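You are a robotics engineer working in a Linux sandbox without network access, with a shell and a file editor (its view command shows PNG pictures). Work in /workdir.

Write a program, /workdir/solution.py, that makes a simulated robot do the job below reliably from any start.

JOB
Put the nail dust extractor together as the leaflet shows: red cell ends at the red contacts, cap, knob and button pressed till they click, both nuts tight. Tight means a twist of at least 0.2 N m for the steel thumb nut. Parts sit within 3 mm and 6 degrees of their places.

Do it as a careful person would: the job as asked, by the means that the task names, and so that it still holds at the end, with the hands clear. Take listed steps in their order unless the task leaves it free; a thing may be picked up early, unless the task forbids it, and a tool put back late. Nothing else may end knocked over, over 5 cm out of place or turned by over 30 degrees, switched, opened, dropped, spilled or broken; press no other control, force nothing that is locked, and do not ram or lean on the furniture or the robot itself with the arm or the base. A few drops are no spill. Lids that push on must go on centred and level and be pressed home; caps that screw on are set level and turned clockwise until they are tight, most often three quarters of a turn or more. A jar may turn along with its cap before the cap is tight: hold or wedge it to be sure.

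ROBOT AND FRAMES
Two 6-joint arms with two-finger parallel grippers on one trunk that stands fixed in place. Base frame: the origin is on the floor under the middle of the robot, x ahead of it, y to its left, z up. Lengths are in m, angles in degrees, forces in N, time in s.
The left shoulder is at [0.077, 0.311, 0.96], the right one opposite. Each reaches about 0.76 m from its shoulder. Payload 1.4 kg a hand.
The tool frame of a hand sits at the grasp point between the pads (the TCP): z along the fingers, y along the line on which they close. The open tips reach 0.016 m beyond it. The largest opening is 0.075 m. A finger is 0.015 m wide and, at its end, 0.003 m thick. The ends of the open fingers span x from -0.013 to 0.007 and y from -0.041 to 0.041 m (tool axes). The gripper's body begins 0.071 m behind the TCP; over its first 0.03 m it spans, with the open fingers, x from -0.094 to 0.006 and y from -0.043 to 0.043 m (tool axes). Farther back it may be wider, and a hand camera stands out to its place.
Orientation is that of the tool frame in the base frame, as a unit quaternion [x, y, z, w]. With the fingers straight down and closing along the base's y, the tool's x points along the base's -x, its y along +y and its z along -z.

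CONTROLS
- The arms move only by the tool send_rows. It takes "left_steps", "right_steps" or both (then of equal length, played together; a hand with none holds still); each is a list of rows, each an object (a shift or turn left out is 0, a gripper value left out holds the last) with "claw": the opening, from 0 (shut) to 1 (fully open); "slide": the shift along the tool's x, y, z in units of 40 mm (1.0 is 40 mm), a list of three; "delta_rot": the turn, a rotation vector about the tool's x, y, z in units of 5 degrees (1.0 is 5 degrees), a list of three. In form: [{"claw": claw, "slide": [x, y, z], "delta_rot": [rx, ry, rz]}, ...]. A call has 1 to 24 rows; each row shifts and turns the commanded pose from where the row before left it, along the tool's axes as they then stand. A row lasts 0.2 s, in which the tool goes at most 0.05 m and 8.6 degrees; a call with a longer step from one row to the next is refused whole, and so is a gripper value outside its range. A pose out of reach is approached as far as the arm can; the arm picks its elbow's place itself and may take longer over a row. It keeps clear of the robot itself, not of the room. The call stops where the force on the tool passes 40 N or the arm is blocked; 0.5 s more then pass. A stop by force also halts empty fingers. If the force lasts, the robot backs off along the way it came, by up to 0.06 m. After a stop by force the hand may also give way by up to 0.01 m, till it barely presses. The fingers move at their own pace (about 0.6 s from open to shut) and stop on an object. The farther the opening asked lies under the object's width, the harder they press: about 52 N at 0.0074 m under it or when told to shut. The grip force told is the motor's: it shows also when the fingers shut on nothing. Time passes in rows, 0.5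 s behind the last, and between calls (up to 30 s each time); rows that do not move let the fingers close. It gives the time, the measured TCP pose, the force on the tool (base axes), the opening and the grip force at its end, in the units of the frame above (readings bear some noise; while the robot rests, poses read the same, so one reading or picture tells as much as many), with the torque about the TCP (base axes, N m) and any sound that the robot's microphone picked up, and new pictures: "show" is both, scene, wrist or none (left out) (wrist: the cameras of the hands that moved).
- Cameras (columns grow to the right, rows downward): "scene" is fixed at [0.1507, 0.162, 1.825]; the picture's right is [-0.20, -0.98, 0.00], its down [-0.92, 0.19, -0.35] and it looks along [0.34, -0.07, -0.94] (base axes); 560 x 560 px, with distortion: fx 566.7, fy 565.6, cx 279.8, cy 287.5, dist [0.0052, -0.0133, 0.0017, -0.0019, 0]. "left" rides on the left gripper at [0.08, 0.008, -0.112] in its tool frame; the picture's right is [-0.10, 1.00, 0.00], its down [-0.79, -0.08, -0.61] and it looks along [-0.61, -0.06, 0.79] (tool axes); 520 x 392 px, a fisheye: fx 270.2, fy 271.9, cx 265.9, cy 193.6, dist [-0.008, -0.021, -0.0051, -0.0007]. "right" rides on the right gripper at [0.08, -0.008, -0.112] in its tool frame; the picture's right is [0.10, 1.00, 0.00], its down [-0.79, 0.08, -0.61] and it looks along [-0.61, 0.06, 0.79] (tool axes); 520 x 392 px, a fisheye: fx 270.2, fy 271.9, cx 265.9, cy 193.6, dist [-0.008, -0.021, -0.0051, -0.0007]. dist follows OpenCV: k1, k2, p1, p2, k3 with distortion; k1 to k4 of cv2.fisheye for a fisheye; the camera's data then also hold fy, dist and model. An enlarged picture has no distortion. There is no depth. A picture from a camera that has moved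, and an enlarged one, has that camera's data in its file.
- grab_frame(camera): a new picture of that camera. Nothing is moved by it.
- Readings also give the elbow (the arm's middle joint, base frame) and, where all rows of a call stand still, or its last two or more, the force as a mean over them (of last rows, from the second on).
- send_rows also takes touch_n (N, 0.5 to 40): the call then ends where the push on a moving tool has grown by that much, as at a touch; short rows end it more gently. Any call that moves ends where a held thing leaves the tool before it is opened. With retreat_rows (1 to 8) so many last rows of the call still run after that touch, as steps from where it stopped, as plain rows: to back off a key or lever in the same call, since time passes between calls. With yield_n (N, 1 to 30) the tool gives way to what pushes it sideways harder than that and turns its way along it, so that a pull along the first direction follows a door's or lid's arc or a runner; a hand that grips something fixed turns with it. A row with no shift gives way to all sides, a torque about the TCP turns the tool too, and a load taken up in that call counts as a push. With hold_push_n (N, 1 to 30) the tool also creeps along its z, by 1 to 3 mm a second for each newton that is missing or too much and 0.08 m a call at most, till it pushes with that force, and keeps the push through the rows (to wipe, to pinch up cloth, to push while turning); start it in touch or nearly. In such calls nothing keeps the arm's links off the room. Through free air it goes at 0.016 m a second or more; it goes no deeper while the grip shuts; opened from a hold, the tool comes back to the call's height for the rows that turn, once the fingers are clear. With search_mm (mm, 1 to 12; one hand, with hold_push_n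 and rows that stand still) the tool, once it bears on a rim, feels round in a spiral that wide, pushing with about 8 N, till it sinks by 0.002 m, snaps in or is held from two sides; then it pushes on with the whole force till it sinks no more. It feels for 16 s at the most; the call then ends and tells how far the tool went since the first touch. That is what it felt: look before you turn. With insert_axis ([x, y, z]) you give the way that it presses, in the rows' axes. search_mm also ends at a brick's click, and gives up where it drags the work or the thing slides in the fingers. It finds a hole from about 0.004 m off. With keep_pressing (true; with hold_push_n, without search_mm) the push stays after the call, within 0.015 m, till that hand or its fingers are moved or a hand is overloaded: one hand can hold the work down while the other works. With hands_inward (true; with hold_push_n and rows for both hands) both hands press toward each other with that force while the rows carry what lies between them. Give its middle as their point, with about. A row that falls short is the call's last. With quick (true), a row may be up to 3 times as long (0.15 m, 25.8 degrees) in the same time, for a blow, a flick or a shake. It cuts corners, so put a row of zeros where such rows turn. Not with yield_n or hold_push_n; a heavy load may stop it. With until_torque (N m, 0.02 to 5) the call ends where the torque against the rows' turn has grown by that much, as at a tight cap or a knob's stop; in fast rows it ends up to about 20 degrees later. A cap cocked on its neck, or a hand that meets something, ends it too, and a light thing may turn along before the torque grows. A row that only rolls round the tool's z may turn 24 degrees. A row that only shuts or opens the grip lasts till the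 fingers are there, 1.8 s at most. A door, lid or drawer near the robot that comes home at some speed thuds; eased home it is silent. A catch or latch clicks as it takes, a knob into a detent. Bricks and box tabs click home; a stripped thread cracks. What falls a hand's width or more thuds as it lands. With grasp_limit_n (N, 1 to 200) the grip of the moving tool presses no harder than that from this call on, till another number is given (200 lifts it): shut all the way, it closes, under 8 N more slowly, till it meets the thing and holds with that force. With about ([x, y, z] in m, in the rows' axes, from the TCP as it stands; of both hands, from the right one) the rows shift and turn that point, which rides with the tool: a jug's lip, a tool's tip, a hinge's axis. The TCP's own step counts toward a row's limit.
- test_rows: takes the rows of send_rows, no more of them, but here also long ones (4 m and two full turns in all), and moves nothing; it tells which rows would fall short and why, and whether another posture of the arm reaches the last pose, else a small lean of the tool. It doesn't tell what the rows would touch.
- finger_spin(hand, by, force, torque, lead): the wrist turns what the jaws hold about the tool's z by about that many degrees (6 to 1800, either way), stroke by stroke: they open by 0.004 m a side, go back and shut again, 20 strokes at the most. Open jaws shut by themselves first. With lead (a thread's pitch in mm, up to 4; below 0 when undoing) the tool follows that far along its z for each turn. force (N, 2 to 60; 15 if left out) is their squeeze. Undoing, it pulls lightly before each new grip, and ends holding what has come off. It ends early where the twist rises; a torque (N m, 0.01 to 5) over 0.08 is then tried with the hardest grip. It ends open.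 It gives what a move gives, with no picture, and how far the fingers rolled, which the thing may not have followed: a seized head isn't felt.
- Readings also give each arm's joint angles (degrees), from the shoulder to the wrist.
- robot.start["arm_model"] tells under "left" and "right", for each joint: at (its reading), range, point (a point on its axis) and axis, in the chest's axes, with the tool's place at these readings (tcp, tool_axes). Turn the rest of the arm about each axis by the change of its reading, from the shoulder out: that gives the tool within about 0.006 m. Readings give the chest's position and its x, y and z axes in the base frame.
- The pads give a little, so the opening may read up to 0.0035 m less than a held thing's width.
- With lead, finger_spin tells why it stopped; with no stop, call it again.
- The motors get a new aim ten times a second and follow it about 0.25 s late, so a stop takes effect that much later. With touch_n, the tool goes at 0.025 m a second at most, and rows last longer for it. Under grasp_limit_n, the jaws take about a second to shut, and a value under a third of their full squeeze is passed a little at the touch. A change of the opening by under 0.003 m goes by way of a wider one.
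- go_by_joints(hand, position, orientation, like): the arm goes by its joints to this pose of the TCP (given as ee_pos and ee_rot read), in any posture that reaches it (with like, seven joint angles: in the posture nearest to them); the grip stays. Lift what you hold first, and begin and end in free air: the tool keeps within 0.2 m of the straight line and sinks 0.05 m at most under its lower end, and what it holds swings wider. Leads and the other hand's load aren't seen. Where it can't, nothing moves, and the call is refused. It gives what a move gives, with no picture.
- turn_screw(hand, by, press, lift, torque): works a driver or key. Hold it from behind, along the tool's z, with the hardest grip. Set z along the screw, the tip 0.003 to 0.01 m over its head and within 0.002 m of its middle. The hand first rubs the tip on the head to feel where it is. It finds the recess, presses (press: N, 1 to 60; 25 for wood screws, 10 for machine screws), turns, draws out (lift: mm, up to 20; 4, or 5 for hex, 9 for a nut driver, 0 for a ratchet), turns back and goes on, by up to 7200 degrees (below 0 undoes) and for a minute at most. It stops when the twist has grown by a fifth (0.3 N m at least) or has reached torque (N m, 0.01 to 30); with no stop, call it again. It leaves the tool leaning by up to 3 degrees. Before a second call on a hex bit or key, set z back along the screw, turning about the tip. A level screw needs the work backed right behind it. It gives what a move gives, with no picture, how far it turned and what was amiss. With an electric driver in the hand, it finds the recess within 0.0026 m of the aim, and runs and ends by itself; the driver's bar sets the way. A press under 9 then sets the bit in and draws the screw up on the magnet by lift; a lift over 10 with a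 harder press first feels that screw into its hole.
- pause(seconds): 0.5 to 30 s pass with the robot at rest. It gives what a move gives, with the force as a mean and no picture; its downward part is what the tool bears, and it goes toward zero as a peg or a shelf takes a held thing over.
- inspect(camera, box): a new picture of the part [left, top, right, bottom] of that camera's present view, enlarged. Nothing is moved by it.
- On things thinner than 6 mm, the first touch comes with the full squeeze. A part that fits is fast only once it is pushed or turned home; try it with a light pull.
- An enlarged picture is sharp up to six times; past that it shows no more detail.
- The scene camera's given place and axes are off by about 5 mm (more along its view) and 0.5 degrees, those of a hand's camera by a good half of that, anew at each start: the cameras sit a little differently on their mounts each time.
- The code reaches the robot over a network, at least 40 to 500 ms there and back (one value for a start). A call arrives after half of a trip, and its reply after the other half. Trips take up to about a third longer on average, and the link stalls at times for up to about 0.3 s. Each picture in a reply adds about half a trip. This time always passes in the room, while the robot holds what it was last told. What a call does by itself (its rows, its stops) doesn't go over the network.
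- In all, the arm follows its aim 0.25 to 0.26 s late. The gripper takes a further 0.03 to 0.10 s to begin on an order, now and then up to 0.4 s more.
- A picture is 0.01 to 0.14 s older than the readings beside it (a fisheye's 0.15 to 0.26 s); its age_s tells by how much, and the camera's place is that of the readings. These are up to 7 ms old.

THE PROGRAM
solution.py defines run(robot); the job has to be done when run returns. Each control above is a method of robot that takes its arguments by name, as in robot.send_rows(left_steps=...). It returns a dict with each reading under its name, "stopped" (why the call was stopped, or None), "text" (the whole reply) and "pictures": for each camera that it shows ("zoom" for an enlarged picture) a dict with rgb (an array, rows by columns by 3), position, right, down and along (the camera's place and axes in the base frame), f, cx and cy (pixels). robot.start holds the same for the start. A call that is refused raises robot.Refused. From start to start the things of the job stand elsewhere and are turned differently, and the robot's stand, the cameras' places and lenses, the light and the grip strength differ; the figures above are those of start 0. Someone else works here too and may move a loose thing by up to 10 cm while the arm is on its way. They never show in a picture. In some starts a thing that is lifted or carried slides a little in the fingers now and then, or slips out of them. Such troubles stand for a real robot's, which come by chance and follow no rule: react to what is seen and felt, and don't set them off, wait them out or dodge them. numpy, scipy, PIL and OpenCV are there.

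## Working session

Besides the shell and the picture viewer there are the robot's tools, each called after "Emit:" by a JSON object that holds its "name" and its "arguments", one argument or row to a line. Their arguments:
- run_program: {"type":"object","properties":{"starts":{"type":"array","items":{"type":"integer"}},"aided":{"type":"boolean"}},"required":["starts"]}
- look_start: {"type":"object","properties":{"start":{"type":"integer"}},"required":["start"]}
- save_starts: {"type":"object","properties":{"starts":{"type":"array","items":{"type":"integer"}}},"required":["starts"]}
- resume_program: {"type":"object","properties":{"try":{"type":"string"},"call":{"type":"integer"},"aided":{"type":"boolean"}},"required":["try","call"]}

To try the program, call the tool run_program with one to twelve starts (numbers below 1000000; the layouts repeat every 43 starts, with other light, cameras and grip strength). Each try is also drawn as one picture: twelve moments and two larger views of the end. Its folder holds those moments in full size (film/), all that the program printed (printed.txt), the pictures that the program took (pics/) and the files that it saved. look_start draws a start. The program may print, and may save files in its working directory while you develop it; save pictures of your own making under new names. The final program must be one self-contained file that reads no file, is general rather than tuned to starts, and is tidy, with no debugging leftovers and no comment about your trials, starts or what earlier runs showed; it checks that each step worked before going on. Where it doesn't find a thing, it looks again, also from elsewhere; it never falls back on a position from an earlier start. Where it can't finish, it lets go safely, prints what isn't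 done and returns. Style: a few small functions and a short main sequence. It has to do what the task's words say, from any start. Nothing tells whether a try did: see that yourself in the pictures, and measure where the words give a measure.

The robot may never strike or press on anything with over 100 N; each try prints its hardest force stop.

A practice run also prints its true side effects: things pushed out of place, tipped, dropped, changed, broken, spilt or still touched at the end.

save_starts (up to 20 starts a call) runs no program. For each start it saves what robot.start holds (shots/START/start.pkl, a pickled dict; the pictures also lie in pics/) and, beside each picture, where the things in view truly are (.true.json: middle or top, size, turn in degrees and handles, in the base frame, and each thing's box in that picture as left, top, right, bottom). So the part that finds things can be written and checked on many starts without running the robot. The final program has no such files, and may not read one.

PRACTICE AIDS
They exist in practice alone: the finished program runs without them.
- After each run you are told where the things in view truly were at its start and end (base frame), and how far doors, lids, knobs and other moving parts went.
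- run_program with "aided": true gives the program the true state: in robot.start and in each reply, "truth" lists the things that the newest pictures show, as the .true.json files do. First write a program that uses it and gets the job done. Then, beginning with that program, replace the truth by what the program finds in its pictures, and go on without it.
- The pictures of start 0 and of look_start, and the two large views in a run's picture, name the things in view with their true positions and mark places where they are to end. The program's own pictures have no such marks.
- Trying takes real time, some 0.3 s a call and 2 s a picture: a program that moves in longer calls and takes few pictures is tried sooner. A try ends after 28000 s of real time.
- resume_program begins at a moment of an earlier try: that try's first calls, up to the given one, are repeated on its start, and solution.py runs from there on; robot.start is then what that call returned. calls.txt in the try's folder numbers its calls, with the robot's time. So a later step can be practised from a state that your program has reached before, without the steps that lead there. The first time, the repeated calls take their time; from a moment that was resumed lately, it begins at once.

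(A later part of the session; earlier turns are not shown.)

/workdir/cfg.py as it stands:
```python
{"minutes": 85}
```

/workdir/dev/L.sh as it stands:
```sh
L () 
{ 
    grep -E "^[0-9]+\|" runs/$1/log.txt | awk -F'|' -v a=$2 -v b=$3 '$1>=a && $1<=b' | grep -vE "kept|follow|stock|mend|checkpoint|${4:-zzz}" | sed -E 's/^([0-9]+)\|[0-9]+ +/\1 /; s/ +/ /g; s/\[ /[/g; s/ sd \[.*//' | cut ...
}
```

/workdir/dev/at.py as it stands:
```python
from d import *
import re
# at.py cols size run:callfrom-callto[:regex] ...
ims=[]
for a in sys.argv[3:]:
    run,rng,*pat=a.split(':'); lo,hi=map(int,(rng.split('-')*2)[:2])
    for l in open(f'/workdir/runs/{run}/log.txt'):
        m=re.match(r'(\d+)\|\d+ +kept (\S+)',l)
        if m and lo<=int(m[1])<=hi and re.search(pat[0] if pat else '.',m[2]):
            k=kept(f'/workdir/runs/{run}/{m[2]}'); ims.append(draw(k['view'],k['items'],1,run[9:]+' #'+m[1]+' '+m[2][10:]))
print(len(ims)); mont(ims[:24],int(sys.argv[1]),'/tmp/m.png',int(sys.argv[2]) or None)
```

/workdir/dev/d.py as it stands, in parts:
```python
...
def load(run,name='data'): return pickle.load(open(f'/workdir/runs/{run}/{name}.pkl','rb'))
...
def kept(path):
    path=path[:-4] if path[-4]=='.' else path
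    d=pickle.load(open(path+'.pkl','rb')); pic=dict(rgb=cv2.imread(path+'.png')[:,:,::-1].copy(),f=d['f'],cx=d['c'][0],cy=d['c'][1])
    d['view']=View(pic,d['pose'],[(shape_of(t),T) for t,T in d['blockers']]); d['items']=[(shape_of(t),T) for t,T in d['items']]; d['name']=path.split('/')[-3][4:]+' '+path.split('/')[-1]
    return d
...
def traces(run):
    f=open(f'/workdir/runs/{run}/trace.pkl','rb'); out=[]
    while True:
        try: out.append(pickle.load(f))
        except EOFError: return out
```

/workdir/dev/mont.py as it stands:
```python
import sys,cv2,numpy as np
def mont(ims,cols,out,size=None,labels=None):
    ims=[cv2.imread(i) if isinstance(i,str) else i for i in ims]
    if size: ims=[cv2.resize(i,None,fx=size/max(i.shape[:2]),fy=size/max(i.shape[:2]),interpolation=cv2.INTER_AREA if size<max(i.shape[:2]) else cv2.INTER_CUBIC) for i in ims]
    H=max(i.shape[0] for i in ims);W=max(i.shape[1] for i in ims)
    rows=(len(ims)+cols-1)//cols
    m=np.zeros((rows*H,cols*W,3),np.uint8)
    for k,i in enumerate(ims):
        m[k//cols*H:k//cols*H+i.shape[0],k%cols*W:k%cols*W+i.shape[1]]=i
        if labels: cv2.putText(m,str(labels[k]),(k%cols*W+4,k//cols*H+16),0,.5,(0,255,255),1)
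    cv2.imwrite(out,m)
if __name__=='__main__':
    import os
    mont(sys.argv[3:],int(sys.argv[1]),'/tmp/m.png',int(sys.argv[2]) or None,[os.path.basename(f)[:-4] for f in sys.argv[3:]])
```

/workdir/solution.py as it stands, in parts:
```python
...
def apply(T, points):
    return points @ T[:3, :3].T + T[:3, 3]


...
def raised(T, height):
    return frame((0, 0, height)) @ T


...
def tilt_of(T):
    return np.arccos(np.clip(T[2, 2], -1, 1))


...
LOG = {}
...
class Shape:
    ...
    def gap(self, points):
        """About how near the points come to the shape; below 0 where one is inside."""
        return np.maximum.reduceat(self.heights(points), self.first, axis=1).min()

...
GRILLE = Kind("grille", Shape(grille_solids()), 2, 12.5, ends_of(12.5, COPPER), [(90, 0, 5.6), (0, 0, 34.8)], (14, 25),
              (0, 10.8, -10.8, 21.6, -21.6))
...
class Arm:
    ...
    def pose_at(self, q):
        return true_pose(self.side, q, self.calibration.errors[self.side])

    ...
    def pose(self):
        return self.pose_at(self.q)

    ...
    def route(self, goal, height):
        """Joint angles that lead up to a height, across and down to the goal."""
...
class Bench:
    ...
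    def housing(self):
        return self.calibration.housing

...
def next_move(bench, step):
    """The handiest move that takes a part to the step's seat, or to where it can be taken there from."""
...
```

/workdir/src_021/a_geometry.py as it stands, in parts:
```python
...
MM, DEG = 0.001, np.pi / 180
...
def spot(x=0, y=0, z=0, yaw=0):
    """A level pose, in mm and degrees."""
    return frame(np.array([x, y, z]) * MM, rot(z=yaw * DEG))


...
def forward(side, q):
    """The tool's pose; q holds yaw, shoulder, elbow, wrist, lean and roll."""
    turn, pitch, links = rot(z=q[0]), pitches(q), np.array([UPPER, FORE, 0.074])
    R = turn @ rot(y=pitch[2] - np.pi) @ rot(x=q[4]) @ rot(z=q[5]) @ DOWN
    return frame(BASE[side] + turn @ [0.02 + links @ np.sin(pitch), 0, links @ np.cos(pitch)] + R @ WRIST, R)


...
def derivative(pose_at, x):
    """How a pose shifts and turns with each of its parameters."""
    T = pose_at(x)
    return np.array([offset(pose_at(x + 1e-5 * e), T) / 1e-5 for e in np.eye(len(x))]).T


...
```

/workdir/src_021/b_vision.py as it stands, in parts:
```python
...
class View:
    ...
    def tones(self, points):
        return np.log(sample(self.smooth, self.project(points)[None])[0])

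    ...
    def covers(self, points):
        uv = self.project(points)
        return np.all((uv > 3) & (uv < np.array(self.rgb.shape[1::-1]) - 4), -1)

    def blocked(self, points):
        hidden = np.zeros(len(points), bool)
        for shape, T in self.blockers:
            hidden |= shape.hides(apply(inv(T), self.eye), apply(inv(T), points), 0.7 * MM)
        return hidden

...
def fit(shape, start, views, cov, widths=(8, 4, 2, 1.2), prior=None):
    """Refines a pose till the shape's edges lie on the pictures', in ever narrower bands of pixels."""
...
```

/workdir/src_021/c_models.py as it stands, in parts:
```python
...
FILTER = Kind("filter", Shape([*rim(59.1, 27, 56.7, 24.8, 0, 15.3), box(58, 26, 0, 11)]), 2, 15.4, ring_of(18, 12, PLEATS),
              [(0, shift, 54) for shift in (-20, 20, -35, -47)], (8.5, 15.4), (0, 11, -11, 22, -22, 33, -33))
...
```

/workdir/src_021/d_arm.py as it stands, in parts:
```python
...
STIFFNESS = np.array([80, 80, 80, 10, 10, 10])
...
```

```bash
cd /workdir; . dev/L.sh; echo "--12"; W=150 L 021_start12 56 100 'sink|push|at |TEXT' | head -32; echo "--15"; W=150 L 021_start15 62 100 'sink|push|at |TEXT' | head -24; echo "--2";  W=150 L 021_start2 520 585 'sink|push|at |TEXT|TRUTH [^f]|TRUTH fan' | head -44; cat /tmp/q1_new.txt
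```

```text
--12
56 relocated motor 0.62 [-1.15 1.53 -3.23 0.2 -0.62 -0.36] z 740.82 tilt 0.51
58 check_place motor 0.70 [-1.05 -0.11 0.04 0.45 0.11 0.11] shown 1.00
61 check_place motor 0.66 [-0.48 -0.46 -0.72 0.4 0.1 0.01] shown 1.00
63 settled [0.61 -0.23 -0.34 -0.05 0.23 -0.04]
64 closed 37.00 38
66 TRUTH fan motor (0.535, 0.576, 0.786) 78.00 1 
66 study_hold motor 0.69 [0.01 0.17 -0.66 0.58 0.07 0.06] shown 0.91
67 left STOP stopped in row 9 (left hand): the held thing left the tool; the commanded pose is now the measured one
67 TROUBLE the left arm was stopped: stopped in row 9 (left hand): the held thing left the tool; the commanded pose is now the measured one
75 TRUTH fan motor (0.527, 0.575, 0.763) 102.00 0 
75 relocated motor 0.70 [-10.47 -1.27 0.94 0.84 0.02 24.04] z 741.07 tilt 0.83
79 relocated motor 0.68 [-0.73 -1.09 0.25 0.6 0.09 -0.06] z 741.33 tilt 0.60
81 check_place motor 0.66 [-0.1 -0.34 -0.4 0.55 0.08 0.1 ] shown 1.00
84 check_place motor 0.67 [-0.52 -0.47 -0.64 0.55 0.12 0.05] shown 1.00
88 settled [0.16 0.3 -0.87 -0.14 0.24 -0.2 ]
89 closed 37.00 38
91 TRUTH fan motor (0.524, 0.574, 0.786) 102.00 1 
91 study_hold motor 0.71 [0.11 0.23 -0.42 0.72 0.22 -0.11] shown 0.91
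94 TRUTH fan motor (0.608, 0.12, 0.805) 90.00 1 
94 study_hold motor 0.67 [-0.4 0.02 0.32 -0.04 -0.1 -0.09] shown 0.91
95 housing left 0.64 [-1.51 0.46 -1.69 0.07 -0.15 0. ]
97 TRUTH fan motor (0.607, 0.121, 0.783) 90.00 0 
--15
62 relocated motor 0.60 [-1.18 1.59 0.05 0.25 0.42 0.39] z 741.80 tilt 0.49
64 check_place motor 0.67 [0.28 -0.19 -0.25 0.16 0.19 -0.05] shown 1.00
67 check_place motor 0.70 [-0.54 0.4 -0.6 0.25 0.16 0.01] shown 1.00
69 settled [-0.64 -0.12 0.66 -0.26 0.42 0.23]
70 closed 37.10 38
72 TRUTH fan motor (0.332, 0.291, 0.791) 3.00 0 
72 study_hold motor 0.67 [0.02 -0.24 0.25 0.21 0.15 0.13] shown 0.93
73 left STOP stopped in row 9 (left hand): the held thing left the tool; the commanded pose is now the measured one
73 TROUBLE the left arm was stopped: stopped in row 9 (left hand): the held thing left the tool; the commanded pose is now the measured one
82 TRUTH fan motor (0.336, 0.304, 0.763) 20.00 0 
82 relocated motor 0.69 [0.45 12.92 1.62 0.61 0.92 16.8 ] z 742.57 tilt 1.10
87 relocated motor 0.63 [2.28 1.09 -0.42 0.41 0.05 0.1 ] z 742.15 tilt 0.42
89 check_place motor 0.66 [-0.54 -1.68 -0.19 0.41 0.04 -0.09] shown 1.00
92 check_place motor 0.70 [-0.7 -0.47 -0.74 0.28 0.22 -0.04] shown 1.00
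--2
521 check_place frame 0.57 [-0.13 -0.14 -0.57 0.2 -0.05 -0.02] shown 0.87
524 check_place frame 0.56 [-0.16 0.17 -0.32 0.15 -0.03 0.04] shown 0.80
529 settled [-0.7 0.19 -1.44 0.08 0.3 -0.08]
530 closed 12.20 13
532 TRUTH filter frame (0.474, 0.283, 0.783) -90.00 1 
532 study_hold frame 0.56 [0.07 0.18 0.19 0.08 -0.06 0.04] shown 0.75
533 left STOP stopped in row 10 (left hand): the held thing left the tool; the commanded pose is now the measured one
533 TROUBLE the left arm was stopped: stopped in row 10 (left hand): the held thing left the tool; the commanded pose is now the measured one
540 TRUTH filter frame (0.48, 0.281, 0.756) -90.00 0 
540 relocated frame 0.61 [4.34 -1.79 0.64 0.18 -0.35 -0.4 ] z 745.62 tilt 0.39
542 check_place frame 0.60 [0.03 -0.43 -0.11 0.11 -0.07 -0.15] shown 0.77
545 check_place frame 0.59 [-0.39 0.4 -0.43 0.24 0.05 -0. ] shown 0.77
552 settled [0.77 -0.23 0.23 0.25 0.07 -0.11]
553 closed 12.20 13
554 TROUBLE the frame has slipped out of the fingers
555 left STOP stopped in row 1 (left hand): the held thing left the tool; the commanded pose is now the measured one
561 TRUTH filter frame (0.474, 0.281, 0.756) -91.00 0 
561 relocated frame 0.57 [-6.69 1.26 0.34 -0.11 -0.37 -0.21] z 745.43 tilt 0.39
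563 check_place frame 0.59 [-0.15 -0.15 -0.68 0.17 0.07 -0.13] shown 0.93
566 check_place frame 0.58 [-0.4 -0.37 -0.32 0.09 0.46 -0.04] shown 0.87
568 settled [-0.22 -0.43 0.39 0.27 0.11 -0.12]
569 closed 12.20 13
571 TRUTH filter frame (0.468, 0.282, 0.782) -91.00 1 
571 study_hold frame 0.62 [0.3 0.16 0.21 0.11 0.06 -0.14] shown 0.78
573 TRUTH filter frame (0.452, 0.068, 0.874) -91.00 2 
573 study_hold frame 0.62 [-0.88 0.16 -3.96 0.02 0.49 -0.07] shown 0.80
574 housing left 0.62 [0.43 0.55 -0.15 0.04 0. 0.18]
576 TRUTH filter frame (0.457, 0.071, 0.864) -90.00 0 
582 TRUTH filter frame (0.46, 0.07, 0.864) -90.00 1 
585 TRUTH filter frame (0.458, 0.068, 0.863) -90.00 0 
20 58s cel: sh6r0 re6r20 se2l10(24s)
```

```bash
cd /workdir; . dev/L.sh; W=150 L 021_start0 598 720 'sink|TEXT|TRUTH [^ce]|study_hold|check_place' | head -80
```

```text
600 housing left 0.59 [-0.63 0.27 0.25 -0.01 0.08 0.15]
601 check_seat filter 0.70 [-0.05 1.17 0.57 -0.02 -0.04 0.4 ] shown 0.77
601 check_seat filter 0.76 [-1.86 0.13 1.66 -0.14 0.02 0.12] shown 0.78
601 rise 2.50 0.70 0.76
601 ===== grille
601 plan grille right seat cost 5.94 tilt 45.00 34.80 58.80 50.80 [2. 69. 48. 44. 44. 66.] [35. 59. 53. 24. -23. -30.]
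607 relocated grille 0.67 [-1.43 4.75 -0.54 0.13 0.89 0.36] z 743.89 tilt 0.36
618 settled [0.94 -0.32 -0.57 0.38 -0.54 0.22]
619 closed 35.00 34.80
621 TRUTH copper grille (0.621, -0.178, 0.781) -13.00 1 
624 TRUTH extractor housing (0.573, 0.024, 0.798) -85.00 0 
624 TRUTH copper grille (0.599, 0.018, 0.874) -88.00 3 
625 housing right 0.15 [0.58 1.36 0. 0.11 -0.05 -0. ]
625 housing right 0.60 [11.37 4.94 0.47 -0.06 -0.04 5. ]
627 TRUTH copper grille (0.612, 0.028, 0.863) -85.00 1 
628 seat 0.60 [-0.19 -0.26 0.45 -0.07 -0.01 0.16]
647 TRUTH copper grille (0.61, 0.026, 0.863) -85.00 2 
648 seat 0.56 [-0.62 -0.8 0.44 -0.22 -0.36 -0.13]
667 TRUTH copper grille (0.606, 0.024, 0.864) -85.00 2 
668 seat 0.57 [-0.79 -0.12 -0.29 -0.27 -0.1 -0.15]
688 at [-12.55 -5.19 34.93 -0.81 2.43 0.35]
689 push 6 [-1.73 1.14 -4.14 0.55 0.64 -0.35] [4.7, 3.5, 8.5]
690 at [-13.47 -4.97 33.88 -0.15 2.65 -0.24]
691 push 12 [-2.5 1.53 -7.33 -0.02 0.85 0.29] [6.2, 5.0, 15.0]
692 at [-13.3 -4.03 32.76 0.05 2.53 -0.27]
693 TRUTH extractor housing (0.574, 0.024, 0.798) -85.00 0 
693 TRUTH copper grille (0.605, 0.024, 0.863) -85.00 1 
693 at [-13.3 -4.03 32.76 0.05 2.53 -0.27]
695 TRUTH copper grille (0.6, 0.021, 0.865) -85.00 3 
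696 housing right 0.56 [0.18 0.34 0.53 -0.02 -0.03 0.12]
698 TRUTH copper grille (0.614, 0.03, 0.863) -84.00 1 
699 seat 0.59 [-0.12 -0.06 0.8 -0.27 -0.11 -0.15]
717 TRUTH copper grille (0.615, 0.028, 0.884) -85.00 1 
718 seat 0.54 [-1.43 0.24 -0.63 0.04 -0.05 0.21]
```

```bash
cd /workdir; grep -E "^[0-9]+\|" runs/021_start0/log.txt | awk -F'|' '$1>=619 && $1<=668' | grep -E "mend|follow|sink|TRUTH e" | sed -E 's/ +/ /g' | cut -c1-150 | head -40; grep -E "TRUTH extractor" runs/021_start0/log.txt | cut -c1-80; cat /tmp/q1_new.txt; ps aux | grep q1 | head -3
```

```text
620|81 follow [ 0.04 -0.59 -0.18 -0.32 -0.01 -0.03] [ 0. -1.56 -2.41 3.97 0. 0. ] [0. 2.58 1.3 1.3 0. 0. ] 43.82
623|81 follow [-0.03 -0.6 -0.55 -0.94 -0.66 -0.54] [ 1.26 -1.23 6. -5.53 -2.62 -3.63] [0.6 2.63 0.85 1.35 1.22 0.95] 41.10
624|81 TRUTH extractor housing (0.573, 0.024, 0.798) -85.00 0 
626|83 follow [-0.05 -0.53 0.12 -1.25 -0.27 0.1 ] [-0.4 1.17 0.18 -5.33 1.75 2.84] [0.6 1.9 0.85 1.35 1.22 0.95] 41.32
628|83 mend 0 [ 0. 0.22 0. -1.1 -0.39 0.35] tilt [0.2 0.02] dz 0.30 [1.46 1.1 0.85]
629|83 sink -0.69 [-0.01 -0.23 0.01 0.12 0.01 0. ]
630|83 mend 1 [ 0. 0.27 0. -1.41 -0.6 0.49] tilt [0.35 0.19] dz 0.55 [1.46 1.1 0.85]
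631|83 sink -0.71 [-0.04 -0.02 -0.43 0.28 -0. 0.03]
632|83 mend 2 [ 0. 0.3 0. -1.58 -0.55 0.41] tilt [0.27 0.18] dz 0.53 [1.46 1.1 0.85]
633|83 sink -0.71 [-0.04 0.02 -0.49 0.32 -0.03 -0.01]
634|83 mend 3 [ 0. 0.3 0. -1.57 -0.44 0.4 ] tilt [0.21 0.07] dz 0.51 [1.46 1.1 0.85]
635|83 sink -0.71 [ 0. -0.13 -0.34 0.27 -0.02 0.02]
636|83 mend 4 [ 0. 0.35 0. -1.71 -0.57 0.5 ] tilt [0.31 0.19] dz 0.31 [1.46 1.1 0.85]
637|83 sink -0.69 [-0.02 -0.18 -0.07 0.22 0.01 -0.03]
638|83 mend 5 [ 0. 0.37 0. -1.77 -0.64 0.54] tilt [0.37 0.19] dz 0.30 [1.46 1.1 0.85]
639|83 sink -0.69 [ 0.03 -0.16 -0.14 0.18 -0.03 0.01]
640|83 mend 6 [ 0. 0.39 0. -1.89 -0.64 0.55] tilt [0.39 0.24] dz 0.33 [1.46 1.1 0.85]
641|83 sink -0.69 [-0.05 -0.09 -0.33 0.25 0.02 -0.03]
642|83 mend 7 [ 0. 0.39 0. -1.94 -0.59 0.52] tilt [0.3 0.22] dz 0.40 [1.46 1.1 0.85]
643|83 sink -0.70 [-0.04 -0.1 -0.39 0.41 -0.01 -0.02]
644|83 mend 8 [ 0. 0.43 0. -2.21 -0.57 0.47] tilt [0.16 0.19] dz 0.54 [1.46 1.1 0.85]
645|83 sink -0.72 [-0.04 0.04 -0.65 0.37 -0.05 0. ]
646|83 mend 9 [ 0. 0.45 0. -2.18 -0.35 0.4 ] tilt [0.01 0.1 ] dz 0.08 [1.46 1.1 0.85]
648|83 mend 0 [ 0. 0.42 0. -1.99 -0.48 0.13] tilt [-0.16 -0.33] dz 0.07 [1.46 1.1 0.85]
649|83 sink -0.67 [ 0.01 -0.04 -0.42 0.27 0.03 0.04]
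650|83 mend 1 [ 0. 0.44 0. -2.11 -0.64 0.22] tilt [-0.05 -0.19] dz 0.27 [1.46 1.1 0.85]
651|83 sink -0.69 [-0.02 -0.01 -0.48 0.32 0.01 0.02]
652|83 mend 2 [ 0. 0.52 0. -2.4 -0.98 0.31] tilt [0.17 0.05] dz 0.21 [1.46 1.1 0.85]
653|83 sink -0.69 [-0.05 -0.02 -0.51 0.48 0.01 -0.03]
654|83 mend 3 [ 0. 0.55 0. -2.37 -0.91 0.28] tilt [ 0.17 -0.06] dz -0.22 [1.46 1.1 0.85]
655|83 sink -0.64 [-0.06 -0.1 -0.33 0.31 0. -0.02]
656|83 mend 4 [ 0. 0.55 0. -2.54 -0.63 0.18] tilt [-0.13 -0.16] dz -0.06 [1.46 1.1 0.85]
657|83 sink -0.66 [-0.01 -0.05 -0.45 0.31 -0.01 -0.02]
658|83 mend 5 [ 0. 0.58 0. -2.53 -0.66 0.19] tilt [-0.11 -0.16] dz -0.31 [1.46 1.1 0.85]
659|83 sink -0.64 [-0.01 -0.1 -0.32 0.29 -0.03 -0.02]
660|83 mend 6 [ 0. 0.62 0. -2.62 -0.76 0.26] tilt [ 0.01 -0.08] dz -0.50 [1.46 1.1 0.85]
661|83 sink -0.62 [-0.01 -0.09 -0.3 0.27 0.01 0.02]
662|83 mend 7 [ 0. 0.62 0. -2.84 -0.83 0.26] tilt [ 0.04 -0.04] dz 0.01 [1.46 1.1 0.85]
663|83 sink -0.67 [-0.02 -0.16 -0.31 0.26 -0.03 -0.01]
664|83 mend 8 [ 0. 0.7 0. -3.13 -0.7 0.24] tilt [-0.13 -0.02] dz -0.32 [1.46 1.1 0.85]
6|2 TRUTH extractor housing (0.563, 0.02, 0.798) -90.00 0 
624|81 TRUTH extractor housing (0.573, 0.024, 0.798) -85.00 0 
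693|84 TRUTH extractor housing (0.574, 0.024, 0.798) -85.00 0 
1173|97 TRUTH extractor housing (0.574, 0.025, 0.798) -85.00 0 
1207|110 TRUTH extractor housing (0.593, 0.033, 0.798) -76.00 0 
20 58s cel: sh6r0 re6r20 se2l10(24s)
agent     9948  0.0  0.0   7696  3148 ?        S    08:19   0:00 timeout 1500 python q1.py 20 21 22 23 24 25 26 27 28 29 30 31 32 33 34 35 36 37 38 39 40 41 42
agent    10224  0.0  0.0   4320  2640 ?        S    08:21   0:00 grep q1
```

```bash
cd /workdir/dev; cat > ld.py <<'E'
from d import *
import re,collections
D=collections.defaultdict(list)
for run in sorted(glob.glob('/workdir/runs/021_start*')):
    tr={t['n']:t for t in traces(run.split('/')[-1])}; kind=None; held=None
    for l in open(run+'/log.txt'):
        m=re.match(r'(\d+)\|\d+ +(.*)',l)
        if not m: continue
        n,s=int(m[1]),m[2]
        if s.startswith('====='): kind=s[6:]; held=None
        if s.startswith('closed'): held=kind
        if s.startswith(('check_seat','put down','TROUBLE','at ','seat ')): held='x' if held else None
        if s.startswith(('plan','relocated')): held=None
        if s.startswith('follow') and n in tr and held!='x' and kind!='tighten':
            v=[np.array(x.split(),float) for x in re.findall(r'\[([^\]]*)\]',s)]
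            q=tr[n]['q']; r=derivative(lambda x:forward(tr[n]['side'],x),q)[2]/STIFFNESS/DEG
            D[held].append((v[0],v[1],r))
for k,rows in D.items():
    e,w,r=map(np.array,zip(*rows)); out=[]
    for j in (1,2,3,4):
        ok=(np.abs(w[:,j])>.3)&(np.abs(e[:,j])<5)
        a=(e[ok,j]@r[ok,j])/(r[ok,j]@r[ok,j]+1e-9); out.append('%5.2f±%.2f(%d)'%(a,np.std(e[ok,j]-a*r[ok,j])/np.sqrt(r[ok,j]@r[ok,j]+1e-9),ok.sum()))
    print('%-10s'%k,*out)
E
python ld.py; cat /tmp/q1_new.txt
```

```text
None        0.10±0.03(1196)  0.02±0.07(1213)  0.03±0.04(1177) -0.20±0.17(490)
motor       1.72±0.18(32)  0.82±0.47(38)  0.81±0.27(38)  1.18±0.74(5)
fan        -0.08±0.29(34)  1.44±0.44(35)  0.23±0.19(36)  0.18±0.12(4)
cap         0.25±0.17(33) -0.12±0.32(36)  0.01±0.15(36)  3.23±1.78(2)
cell        0.55±0.16(76)  0.83±0.34(79)  0.31±0.16(80) -0.09±0.24(18)
knob        0.47±0.13(30)  0.94±0.42(33) -0.99±0.39(33)  2.56±0.74(3)
button      0.41±0.14(28) -0.28±0.36(30) -0.65±0.38(30) -3.85±0.29(2)
wrist rest  1.35±0.21(28) -0.02±0.52(29)  0.06±0.34(30)  0.36±0.24(8)
frame       1.44±0.22(33) -0.45±0.50(34)  1.46±0.20(33)  3.29±0.81(19)
filter      0.35±0.11(56) -0.11±0.29(63)  0.55±0.12(62) -0.16±0.52(9)
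grille      0.91±0.15(49)  1.98±0.40(50)  1.17±0.15(51)  1.69±0.28(24)
washer     -0.08±0.16(44)  0.69±0.38(51)  0.08±0.18(50) -2.55±3.01(8)
nut         0.47±0.12(36) -0.03±0.53(39)  0.61±0.27(39)  0.59±0.58(13)
20 58s cel: sh6r0 re6r20 se2l10(24s)
```

```bash
cd /workdir/dev; cat > t5.py <<'E'
from d import *
import solution as S, re
from types import SimpleNamespace as NS
def ck(run,n):
    S.LOG['robot']=None
    class Uk2(S.Uk):
        def persistent_load(self,p): return None if p[0]=='robot' else super().persistent_load(p)
    return Uk2(open(f'/workdir/runs/{run}/ck/{n}.pkl','rb')).load()
if __name__=='__main__':
    d=ck('021_start0',601); b=d['bench']; step=d['step']
    tr={t['n']:t for t in traces('021_start0')}
    plan=next_move(b,step); arm=plan.arm; arm.q=tr[621]['q']; held=inv(plan.hold)
    print(plan.cost,plan.way[1:], (arm.pose@held)[:3,3]*1e3, b.housing[:3,3]*1e3)
    seat=plan.put@held
    for q in arm.route(raised(seat,.059)@plan.hold,.92):
        T=arm.pose_at(q)@held; P=apply(T,GRILLE.shape.points)
        print((q/DEG).round(),(T[:3,3]*1e3).round(),'tilt %.0f low %.0f gap %.0f'%(tilt_of(T)/DEG,P[:,2].min()*1e3,b.shape.gap(apply(inv(b.housing),P))*1e3),'stud gap %.0f'%(1e3*GRILLE.shape.gap(apply(inv(T)@b.housing,b.shape.points))))
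E
timeout 200 python t5.py; cat /tmp/q1_new.txt
```

```text
20 58s cel: sh6r0 re6r20 se2l10(24s)Traceback (most recent call last):
  File "/workdir/dev/t5.py", line 12, in <module>
    plan=next_move(b,step); arm=plan.arm; arm.q=tr[621]['q']; held=inv(plan.hold)
                                                ~~^^^^^
KeyError: 621
```

```bash
cd /workdir/dev; sed -i 's/tr\[621\]/tr[620]/' t5.py; timeout 200 python t5.py; cat /tmp/q1_new.txt
```

```text
5.935491129894962 ((0, 0, 34.8), 45) [ 615.16 -184.44  767.61] [556.01  15.13 746.  ]
[ 3. 67. 41. 54. 45. 66.] [ 615. -184.  788.] tilt 1 low 787 gap 14 stud gap 24
[ 3. 67. 37. 58. 45. 66.] [ 615. -184.  809.] tilt 1 low 807 gap 25 stud gap 24
[ 3. 65. 36. 60. 45. 66.] [ 616. -184.  829.] tilt 1 low 828 gap 28 stud gap 24
[ 2. 64. 34. 62. 45. 66.] [ 616. -184.  850.] tilt 2 low 847 gap 33 stud gap 33
[ 2. 61. 36. 61. 45. 66.] [ 617. -184.  870.] tilt 3 low 864 gap 44 stud gap 43
[ 2. 60. 32. 64. 46. 66.] [ 618. -184.  891.] tilt 4 low 882 gap 44 stud gap 43
[ 3. 60. 32. 64. 45. 65.] [ 617. -183.  890.] tilt 4 low 883 gap 43 stud gap 42
[ 4. 60. 32. 64. 43. 62.] [ 616. -179.  887.] tilt 3 low 883 gap 38 stud gap 38
[ 5. 60. 32. 62. 40. 58.] [ 615. -172.  883.] tilt 3 low 879 gap 31 stud gap 31
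[ 7. 60. 33. 61. 36. 52.] [ 613. -163.  879.] tilt 5 low 873 gap 24 stud gap 21
[10. 60. 33. 59. 30. 44.] [ 611. -152.  875.] tilt 8 low 865 gap 15 stud gap 14
[13. 60. 33. 57. 24. 36.] [ 610. -138.  872.] tilt 11 low 858 gap 9 stud gap 10
[16. 60. 33. 55. 18. 27.] [ 608. -121.  871.] tilt 13 low 853 gap 15 stud gap 9
[19. 60. 34. 53. 11. 18.] [ 607. -102.  870.] tilt 14 low 850 gap 24 stud gap 12
[22. 60. 34. 51.  5.  9.] [605. -82. 871.] tilt 14 low 850 gap 27 stud gap 17
[25. 60. 34. 49. -2. -0.] [604. -61. 873.] tilt 13 low 853 gap 30 stud gap 23
[28. 60. 35. 47. -8. -9.] [604. -40. 876.] tilt 10 low 859 gap 36 stud gap 28
[ 30.  60.  35.  45. -13. -16.] [603. -22. 880.] tilt 7 low 867 gap 23 stud gap 24
[ 32.  60.  35.  44. -17. -22.] [602.  -7. 884.] tilt 5 low 876 gap 29 stud gap 29
[ 34.  60.  35.  43. -20. -26.] [602.   5. 887.] tilt 2 low 883 gap 35 stud gap 35
[ 35.  60.  35.  42. -22. -29.] [601.  12. 890.] tilt 1 low 889 gap 39 stud gap 39
[ 35.  60.  35.  42. -23. -30.] [601.  15. 890.] tilt 0 low 890 gap 40 stud gap 40
[ 35.  59.  38.  39. -23. -30.] [601.  15. 883.] tilt 0 low 883 gap 33 stud gap 33
[ 35.  59.  41.  37. -23. -30.] [601.  15. 875.] tilt 0 low 875 gap 25 stud gap 25
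20 58s cel: sh6r0 re6r20 se2l10(24s)
```

```bash
cd /workdir; . dev/L.sh; grep -n "=====" runs/021_start19/log.txt | cut -d: -f2 | tr '\n' ' '; echo; W=130 L 021_start19 455 625 'sink|TEXT|TRUTH [^p]|push' | head -70
```

```text
29|4 ===== motor 123|43 ===== fan 164|45 ===== cap 203|48 ===== cell 241|51 ===== cell 285|54 ===== knob 343|57 ===== button 384|59 ===== wrist rest 438|63 ===== frame 471|67 ===== filter 503|71 ===== filter 552|76 ===== grille 
455 study_hold frame 0.58 [-0.39 0.25 0.55 -0.29 -0.13 -0.09] shown 0.72
456 housing left 0.54 [0.77 0.83 0.01 0.11 -0.1 0.14]
459 seat 0.58 [-0.09 -0.41 0.84 -0.04 -0.24 0.07]
461 at [-0.9 1.2 38.36 0.73 0.64 -0.4 ]
461 at [-0.9 1.2 38.36 0.73 0.64 -0.4 ]
461 at [-0.9 1.2 38.36 0.73 0.64 -0.4 ]
465 at [0.3 -0.5 -1.38 0.15 -0.01 -0.02]
470 housing left 0.53 [-0.13 -0.13 0.06 -0.02 -0. 0.04]
471 check_seat frame 0.56 [0.5 -0.5 0.06 -0.01 -0.02 0.16] shown 0.88
471 check_seat frame 0.58 [-0.9 -0.26 2.64 -1.3 -3.61 -0.8 ] shown 0.87
471 rise 9.47 0.56 0.58
471 ===== filter
471 plan filter left seat cost 0.79 tilt 10.00 54 75 64 [23. 55. 74. 48. -5. 22.] [-29. 53. 57. 60. 3. 31.]
475 relocated filter 0.64 [0.39 -1.93 5.06 -0.16 4.22 0.56] z 748.13 tilt 11.20
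477 check_place filter 0.58 [0.05 -0.33 -1.55 2.03 -1.03 0.16] shown 1.00
480 check_place filter 0.55 [0.4 0.57 -0.98 0.71 -0.11 0.15] shown 1.00
482 settled [-1.39 0.58 -1.19 -0.58 0.19 0.13]
483 closed 53.60 54
485 TRUTH pleated filter (0.46, 0.42, 0.782) -46.00 5 
485 study_hold filter 0.57 [0.75 -0.41 -1.23 0.68 -3.79 0.95] shown 0.97
488 TRUTH pleated filter (0.454, 0.057, 0.846) -90.00 2 
488 study_hold filter 0.66 [-12.59 0.66 1.99 1.41 -2.32 -0.42] shown 0.95
489 TRUTH pleated filter (0.453, 0.057, 0.846) -90.00 2 
489 housing left 0.55 [-0.42 -0.92 0.29 -0.04 0.05 -0. ]
491 TRUTH pleated filter (0.469, 0.051, 0.832) -90.00 2 
492 seat 0.49 [1.42 1.13 -0.58 0.01 0.09 0.08]
492 guide 0.51 [0. -0.07 0.01 -0. -0. 0.14]
494 TRUTH pleated filter (0.47, 0.053, 0.832) -90.00 2 
495 seat 0.49 [0.79 0.94 -1.01 0. 0.08 0.02]
495 guide 0.50 [0.05 -0.07 0.01 -0. -0. 0.15]
497 settled [-0.55 -0.18 -0.03 0.12 -1.31 -0.36]
497 at [-0.03 0.05 10.85 0.12 -1.31 -0.36]
502 TRUTH pleated filter (0.466, 0.054, 0.82) -91.00 5 
502 housing left 0.54 [0.67 0.14 -0.09 0.05 -0.01 0.02]
503 check_seat filter 0.54 [-2.37 0.74 0.11 -0.01 0. -0.01] shown 0.85
503 check_seat filter 0.65 [0.26 -0.39 9.13 0.92 -2.16 -0.07] shown 0.87
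503 rise 11.80 0.54 0.65
503 ===== filter
503 plan filter right seat cost 1.19 tilt 5.00 54 75 64 [-17. 41. 98. 38. -4. -44.] [36. 55. 55. 68. -5. -36.]
507 relocated filter 0.75 [-0.47 -2.08 0.52 0.95 1.87 0.26] z 743.31 tilt 2.62
509 check_place filter 0.71 [0.45 2.41 -0.65 2.44 0.5 0.31] shown 1.00
512 check_place filter 0.71 [-0.13 -0.08 -0.58 2.41 0.56 -0.06] shown 1.00
521 settled [0.59 -0. 1.38 0.24 -0.27 -0.05]
522 closed 53.30 54
524 TRUTH pleated filter (0.452, -0.424, 0.781) -151.00 3 
524 study_hold filter 0.72 [0.21 -0.13 -0.14 2.95 0.14 -0.4 ] shown 0.97
527 TRUTH pleated filter (0.457, -0.017, 0.848) -90.00 0 
527 study_hold filter 0.74 [-0.68 0.01 0.87 0.2 -0.17 0.03] shown 0.98
528 housing right 0.58 [-0.4 -0.58 0.3 0.04 0.12 0.05]
530 TRUTH pleated filter (0.459, -0.015, 0.832) -90.00 1 
531 seat 0.60 [-0.44 1.05 -0.38 -0.01 0.02 0.25]
531 guide 0.53 [-0.02 -0.19 -0.01 -0. 0. 0.25]
534 TRUTH pleated filter (0.46, -0.014, 0.832) -90.00 1 
535 seat 0.60 [-0.16 0.59 -0.05 0.07 0.01 0.28]
535 guide 0.55 [-0.04 -0.17 -0.01 0. 0. 0.21]
538 seat 0.59 [0.2 0.23 -0.16 -0.07 0.04 0.17]
538 guide 0.54 [0.02 -0.18 -0.01 -0. 0. 0.25]
546 settled [0.03 -1.29 -1.78 0.03 0.19 -0.15]
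546 at [-0.05 -1.37 7.45 0.03 0.19 -0.15]
551 TRUTH pleated filter (0.466, 0.055, 0.82) -91.00 5 
551 TRUTH pleated filter (0.458, -0.015, 0.816) -90.00 0 
551 housing right 0.60 [0.08 -0.06 -0.06 -0.08 0.08 0.01]
552 check_seat filter 0.74 [-0.55 -0.57 0.45 0. -0.1 0.15] shown 0.77
552 check_seat filter 0.75 [-0.19 -0.08 1.98 -0.22 -1.09 -0.02] shown 0.88
552 rise 3.25 0.74 0.75
552 ===== grille
552 plan grille right seat cost 1.06 tilt 20.00 34.80 58.80 50.80 [18. 46. 87. 30. -8. -18.] [40. 54. 56. 56. -15. -39.]
555 relocated grille 0.71 [-0.77 0.36 -0.44 -0.14 -0.02 0.32] z 744.51 tilt 0.43
557 check_place grille 0.69 [-0.24 0.37 -0.51 -0.3 0.22 -0.12] shown 0.92
560 check_place grille 0.69 [-0.62 0.87 -0.08 -0.35 0.25 0.11] shown 0.76
```

```bash
cd /workdir/dev; python at.py 4 390 021_start19:480-503:'check_place|study_hold|check_seat|seat$'
```

```text
7
```

View /tmp/m.png

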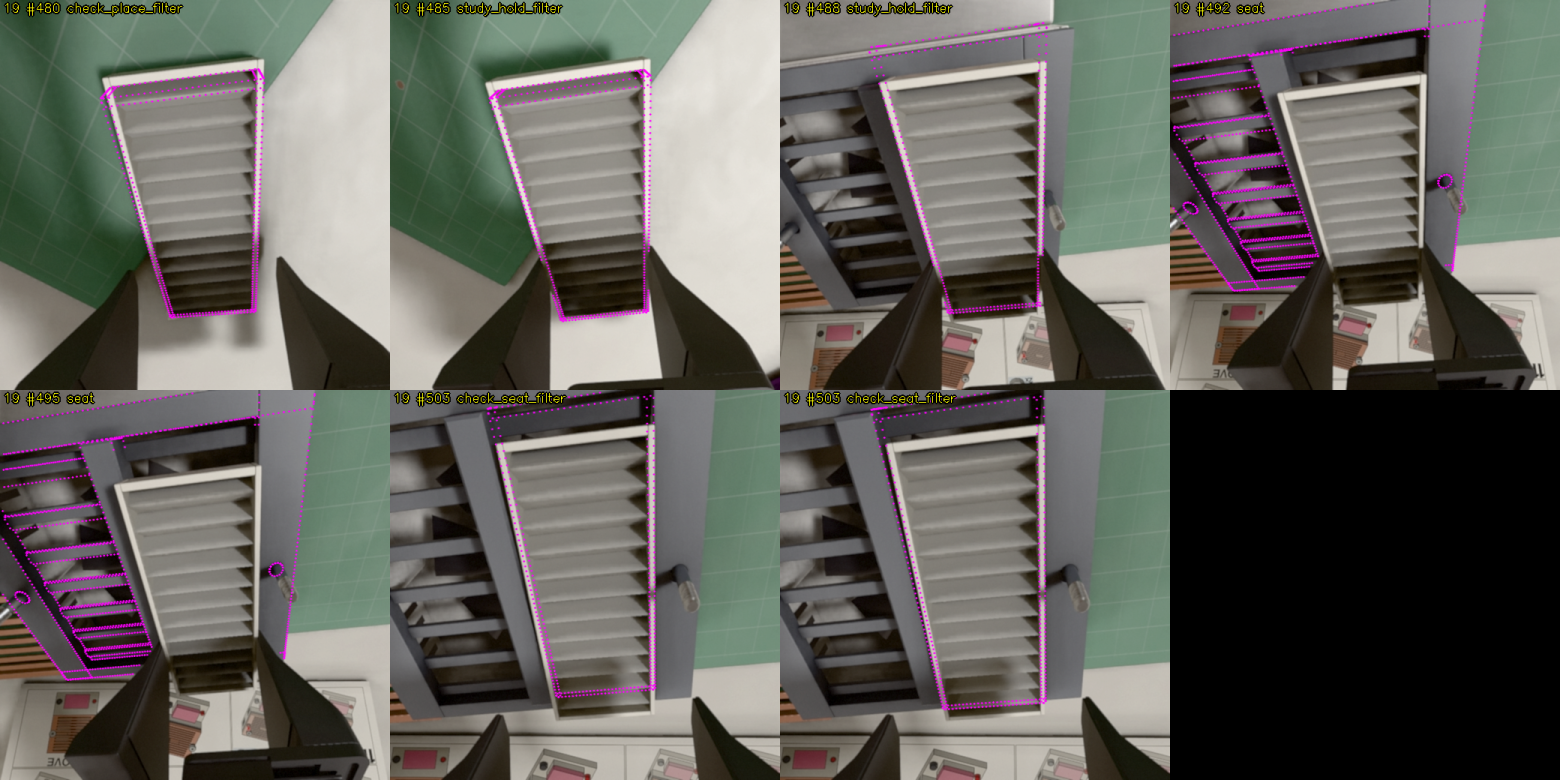

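```bash
cd /workdir/dev; cat /tmp/q1_new.txt; cat > t6.py <<'E'
from d import *
pairs=np.array([[[s*57.9,y,15.3],[s*55,y,14]] for s in (1,-1) for y in (-18,-9,0,9,18)]+[[[s*x,t*25.9,15.3],[s*x,t*23,14]] for s in (1,-1) for t in (1,-1) for x in (50,54)])*MM
def contrast(T,v):
    P=apply(T,pairs); ok=v.covers(P[:,0])&~v.blocked(P[:,0])&~v.blocked(P[:,1])
    c=np.clip((v.tones(P[:,0])-v.tones(P[:,1])).mean(1)/.2,0,1)
    return c[ok].mean() if ok.any() else .5
res=[]
fs=sorted(glob.glob('/workdir/runs/021_start*/views/*_filter.pkl'))
for f in fs:
    if not any(t in f for t in('study_hold','check_place')): continue
    k=kept(f); v=k['view']; T=k['prior']; px=v.f/norm(T[:3,3]-v.eye)*MM
    w=np.maximum(np.array([1,.5,.22,0])*2.5*px,1.45); rows=[]
    for s in (0,4,-4,8,-8,12,-12):
        r=fit(FILTER.shape,T@spot(s),[v],k['cov'],w); rows.append((s,(inv(T)@r.pose)[0,3]*1e3,r.support,contrast(r.pose,v),r.pose))
    res.append((f,rows,(inv(T)@k['items'][0][1])[0,3]*1e3))
pickle.dump(res,open('/tmp/t6.pkl','wb'))
for f,rows,old in res:
    a=max(rows,key=lambda r:r[2]); b=max(rows,key=lambda r:r[2]*(.5+.5*r[3])); o=[r for r in rows if abs(r[1]-b[1])>2.5]; c=max(o,key=lambda r:r[2]*(.5+.5*r[3])) if o else b
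    if abs(a[1]-b[1])>1.5 or abs(old-b[1])>1.5 or b[3]<.6: print(f[18:-4].replace('/views/',' '),'old %.1f'%old,*['| %.1f s%.2f c%.2f'%r[1:4] for r in (a,b,c)])
print(len(res),'contrast pct',np.percentile([max(rows,key=lambda r:r[2]*(.5+.5*r[3]))[3] for _,rows,_ in res],[0,5,25,50,90]))
E
timeout 500 python t6.py; cat /tmp/q1_new.txt
```

```text
20 58s cel: sh6r0 re6r20 se2l10(24s)
21 250s mot: sh7l10 re6l20 se0l0(24s) | but: se10r20(47s) | was: re7r25 se1r5(150s)
start12 192_check_place_filter old 0.1 | 0.4 s0.71 c0.39 | 0.1 s0.71 c0.39 | -4.7 s0.65 c0.31
start12 198_study_hold_filter old -0.8 | -0.4 s0.73 c0.68 | 1.3 s0.69 c0.81 | -1.2 s0.72 c0.60
start19 150_check_place_filter old 0.1 | -4.3 s0.60 c0.81 | -4.3 s0.60 c0.81 | 0.1 s0.58 c0.61
start19 151_check_place_filter old 0.8 | -4.3 s0.64 c0.72 | -4.3 s0.64 c0.72 | 7.6 s0.53 c0.76
start19 152_study_hold_filter old 0.4 | -3.4 s0.68 c1.00 | -3.4 s0.68 c1.00 | 0.4 s0.57 c0.72
start19 153_study_hold_filter old -12.6 | -3.8 s0.68 c1.00 | -3.8 s0.68 c1.00 | -12.6 s0.65 c0.72
88 contrast pct [0.39 0.7  0.93 1.   1.  ]
20 58s cel: sh6r0 re6r20 se2l10(24s)
21 250s mot: sh7l10 re6l20 se0l0(24s) | but: se10r20(47s) | was: re7r25 se1r5(150s)
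```

```bash
cd /workdir; . dev/L.sh; grep -E "^[0-9]+\|" runs/021_start17/log.txt | awk -F'|' '$1>=170 && $1<=215' | grep -vE "kept|TRUTH [^e]|checkpoint" | sed -E 's/ +/ /g; s/ sd \[.*//' | cut -c1-170 | head -40; cd dev; python at.py 4 390 021_start17:175-215:'housing'
```

```text
171|44 follow [ 0.05 0.05 -0.06 0.22 -0.02 0.02] [ 0. -0.36 -5.01 5.37 0. 0. ] [0. 2.45 1.3 1.3 0. 0. ] 45.51
174|44 housing left 0.65 [-0.58 -0.7 -0.09 -0.07 0.06 -0.09]
175|45 check_seat cap 0.72 [ 0.16 0.1 0.14 -0.02 -0.02 0. ] shown 0.84
175|45 check_seat cap 0.74 [-1.06 0.84 2.05 -0.17 0.07 0. ] shown 0.84
175|45 rise 2.48 0.72 0.74
175|45 ===== cell
175|54 plan cell left shove cost 11.30 tilt 30.00 0 0 0 [-18. 62. 59. 29. -2. -12.] [-23. 66. 52. 33. -0. -8.]
176|54 follow [-0.24 -0.25 0.26 -0.5 -0.22 -0.41] [ 0.92 -0. 8.84 -9.08 -0.01 -0.58] [0.6 2.55 0.85 1.35 1.22 0.95] 44.49
177|54 housing left 0.60 [-0.89 -1.46 -0.16 -0.11 0.16 -0.14]
179|54 follow [ 0.05 -0.3 0.67 -0.66 0.13 0.02] [-0.1 2.06 2.67 -5.09 -0.12 -0.12] [0.6 1.83 0.85 1.35 1.22 0.95] 57.83
179|54 mend 0 [ 0. 0.81 0. 0. 0.29 -0.01] tilt [-0.24 -0.21] dz -8.04 [1.42 1.23 0.85]
180|54 sink 0.81 [-0.02 0.84 -0.02 0.09 0.03 0.02]
181|54 mend 0 [ 0. 0.05 0. -0.02 0.28 -0. ] tilt [-0.16 -0.24] dz -0.43 [1.42 1.23 0.85]
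181|54 settled [-0.14 -0.84 0.46 -0.08 0.29 -0.14]
182|54 follow [-0.66 0.48 0.67 -0.59 -2.94 0.57] [-1.69 1.52 -2.94 1.34 0.94 1.48] [0.6 1.86 1.3 1.3 1.22 0.95] 50.69
183|54 follow [-0.01 -0.14 0.09 -0. 0.1 0.1 ] [ 0.54 -1.92 -1.62 3.51 -0.28 -0.46] [0.6 2.6 1.3 1.3 1.22 0.95] 48.50
184|54 follow [ 0.05 0.29 -0.23 0.02 0.05 0.44] [-2.3 -2.35 5.67 0.17 -0.72 1.87] [0.6 2.33 0.85 1.3 1.22 0.95] 54.92
185|55 housing left 0.63 [15.1 22.06 -0.21 -0.03 -0.04 8.22]
185|63 plan cell left shove cost 11.44 tilt 30.00 0 0 0 [-18. 62. 58. 30. -2. -11.] [-23. 66. 51. 33. -0. -8.]
186|63 follow [-0.22 0.25 -0.32 0.11 -0.03 -0.48] [ 0.76 0.46 7.94 -8.18 -0.04 -0.57] [0.6 1.83 0.85 1.35 1.22 0.95] 44.42
187|63 housing left 0.60 [-0.64 -0.42 -0.37 0.03 0. -0.15]
189|63 follow [ 0.04 -0.15 0.5 -0.73 -0.08 0.03] [-0.08 2.14 2.62 -5. -0.01 -0.16] [0.6 1.83 0.85 1.35 1.22 0.95] 57.89
189|63 mend 0 [ 0. 0.89 0. -0.24 0.03 0.01] tilt [-0.17 -0.16] dz -8.40 [1.42 1.23 0.85]
190|63 sink 0.89 [ 0.02 0.95 -0.03 0.07 -0.02 -0.03]
191|63 mend 0 [ 0. 0.01 0. -0.27 -0.2 0.07] tilt [ 0.06 -0.26] dz 0.25 [1.42 1.23 0.85]
191|63 settled [-0.72 0.95 -0.19 0.21 0.44 0.04]
192|63 follow [-1.5 0.17 0.05 -2.04 -4.03 0.76] [-1.72 1.55 -3.03 1.31 0.84 1.48] [0.6 1.87 1.3 1.3 1.22 0.95] 51.12
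193|63 follow [-0. 0.22 -0.57 0.53 0.07 -0.11] [ 0.54 -2. -1.46 3.42 -0.26 -0.48] [0.6 2.59 1.3 1.3 1.22 0.95] 49.83
194|63 follow [ 0.06 0.27 -0.07 -0.01 -0.15 0.37] [-2.44 -2.25 5.62 -0.28 -0.97 1.84] [0.6 2.33 0.85 1.35 1.22 0.95] 54.30
195|64 housing left 0.63 [14.07 22.11 -0.01 -0.06 -0.02 8.33]
195|72 plan cell left shove cost 11.47 tilt 30.00 0 0 0 [-18. 62. 58. 30. -2. -11.] [-23. 66. 51. 33. -0. -8.]
196|72 follow [-0.07 -0.29 0.81 -0.65 -0.02 -0.5 ] [ 0.75 0.43 7.98 -8.19 -0.05 -0.57] [0.6 1.83 0.85 1.35 1.22 0.95] 43.21
197|72 housing left 0.58 [-1.02 -0.81 -0.3 0.01 0.03 -0.24]
199|72 follow [-0.13 -0.08 0.25 -0.33 -0.09 -0.22] [-0.05 2.03 2.86 -5.18 -0.02 -0.19] [0.6 1.83 0.85 1.35 1.22 0.95] 58.03
199|72 mend 0 [ 0. 0.84 0. -0.07 -0.49 -0.13] tilt [ 0.33 -0.23] dz -8.26 [1.42 1.23 0.85]
200|72 mend 1 [ 0. 0.84 0. -0.03 -0.19 -0.12] tilt [ 0.53 -0.3 ] dz -8.36 [1.42 1.21 0.85]
201|72 sink 0.84 [-0.04 0.93 -0.02 -0.02 0.02 -0.02]
202|72 mend 0 [ 0. 0.01 0. -0.04 -0.08 -0.13] tilt [ 0.42 -0.25] dz -0.04 [1.42 1.21 0.85]
202|72 settled [-0.03 0.25 0.05 -0.41 0.28 0.15]
203|72 follow [-1.49 -0.05 0.54 -2.38 -4.04 0.84] [-1.76 1.61 -3.16 1.54 1.02 1.38] [0.6 1.87 1.3 1.3 1.22 0.95] 50.58
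7
```

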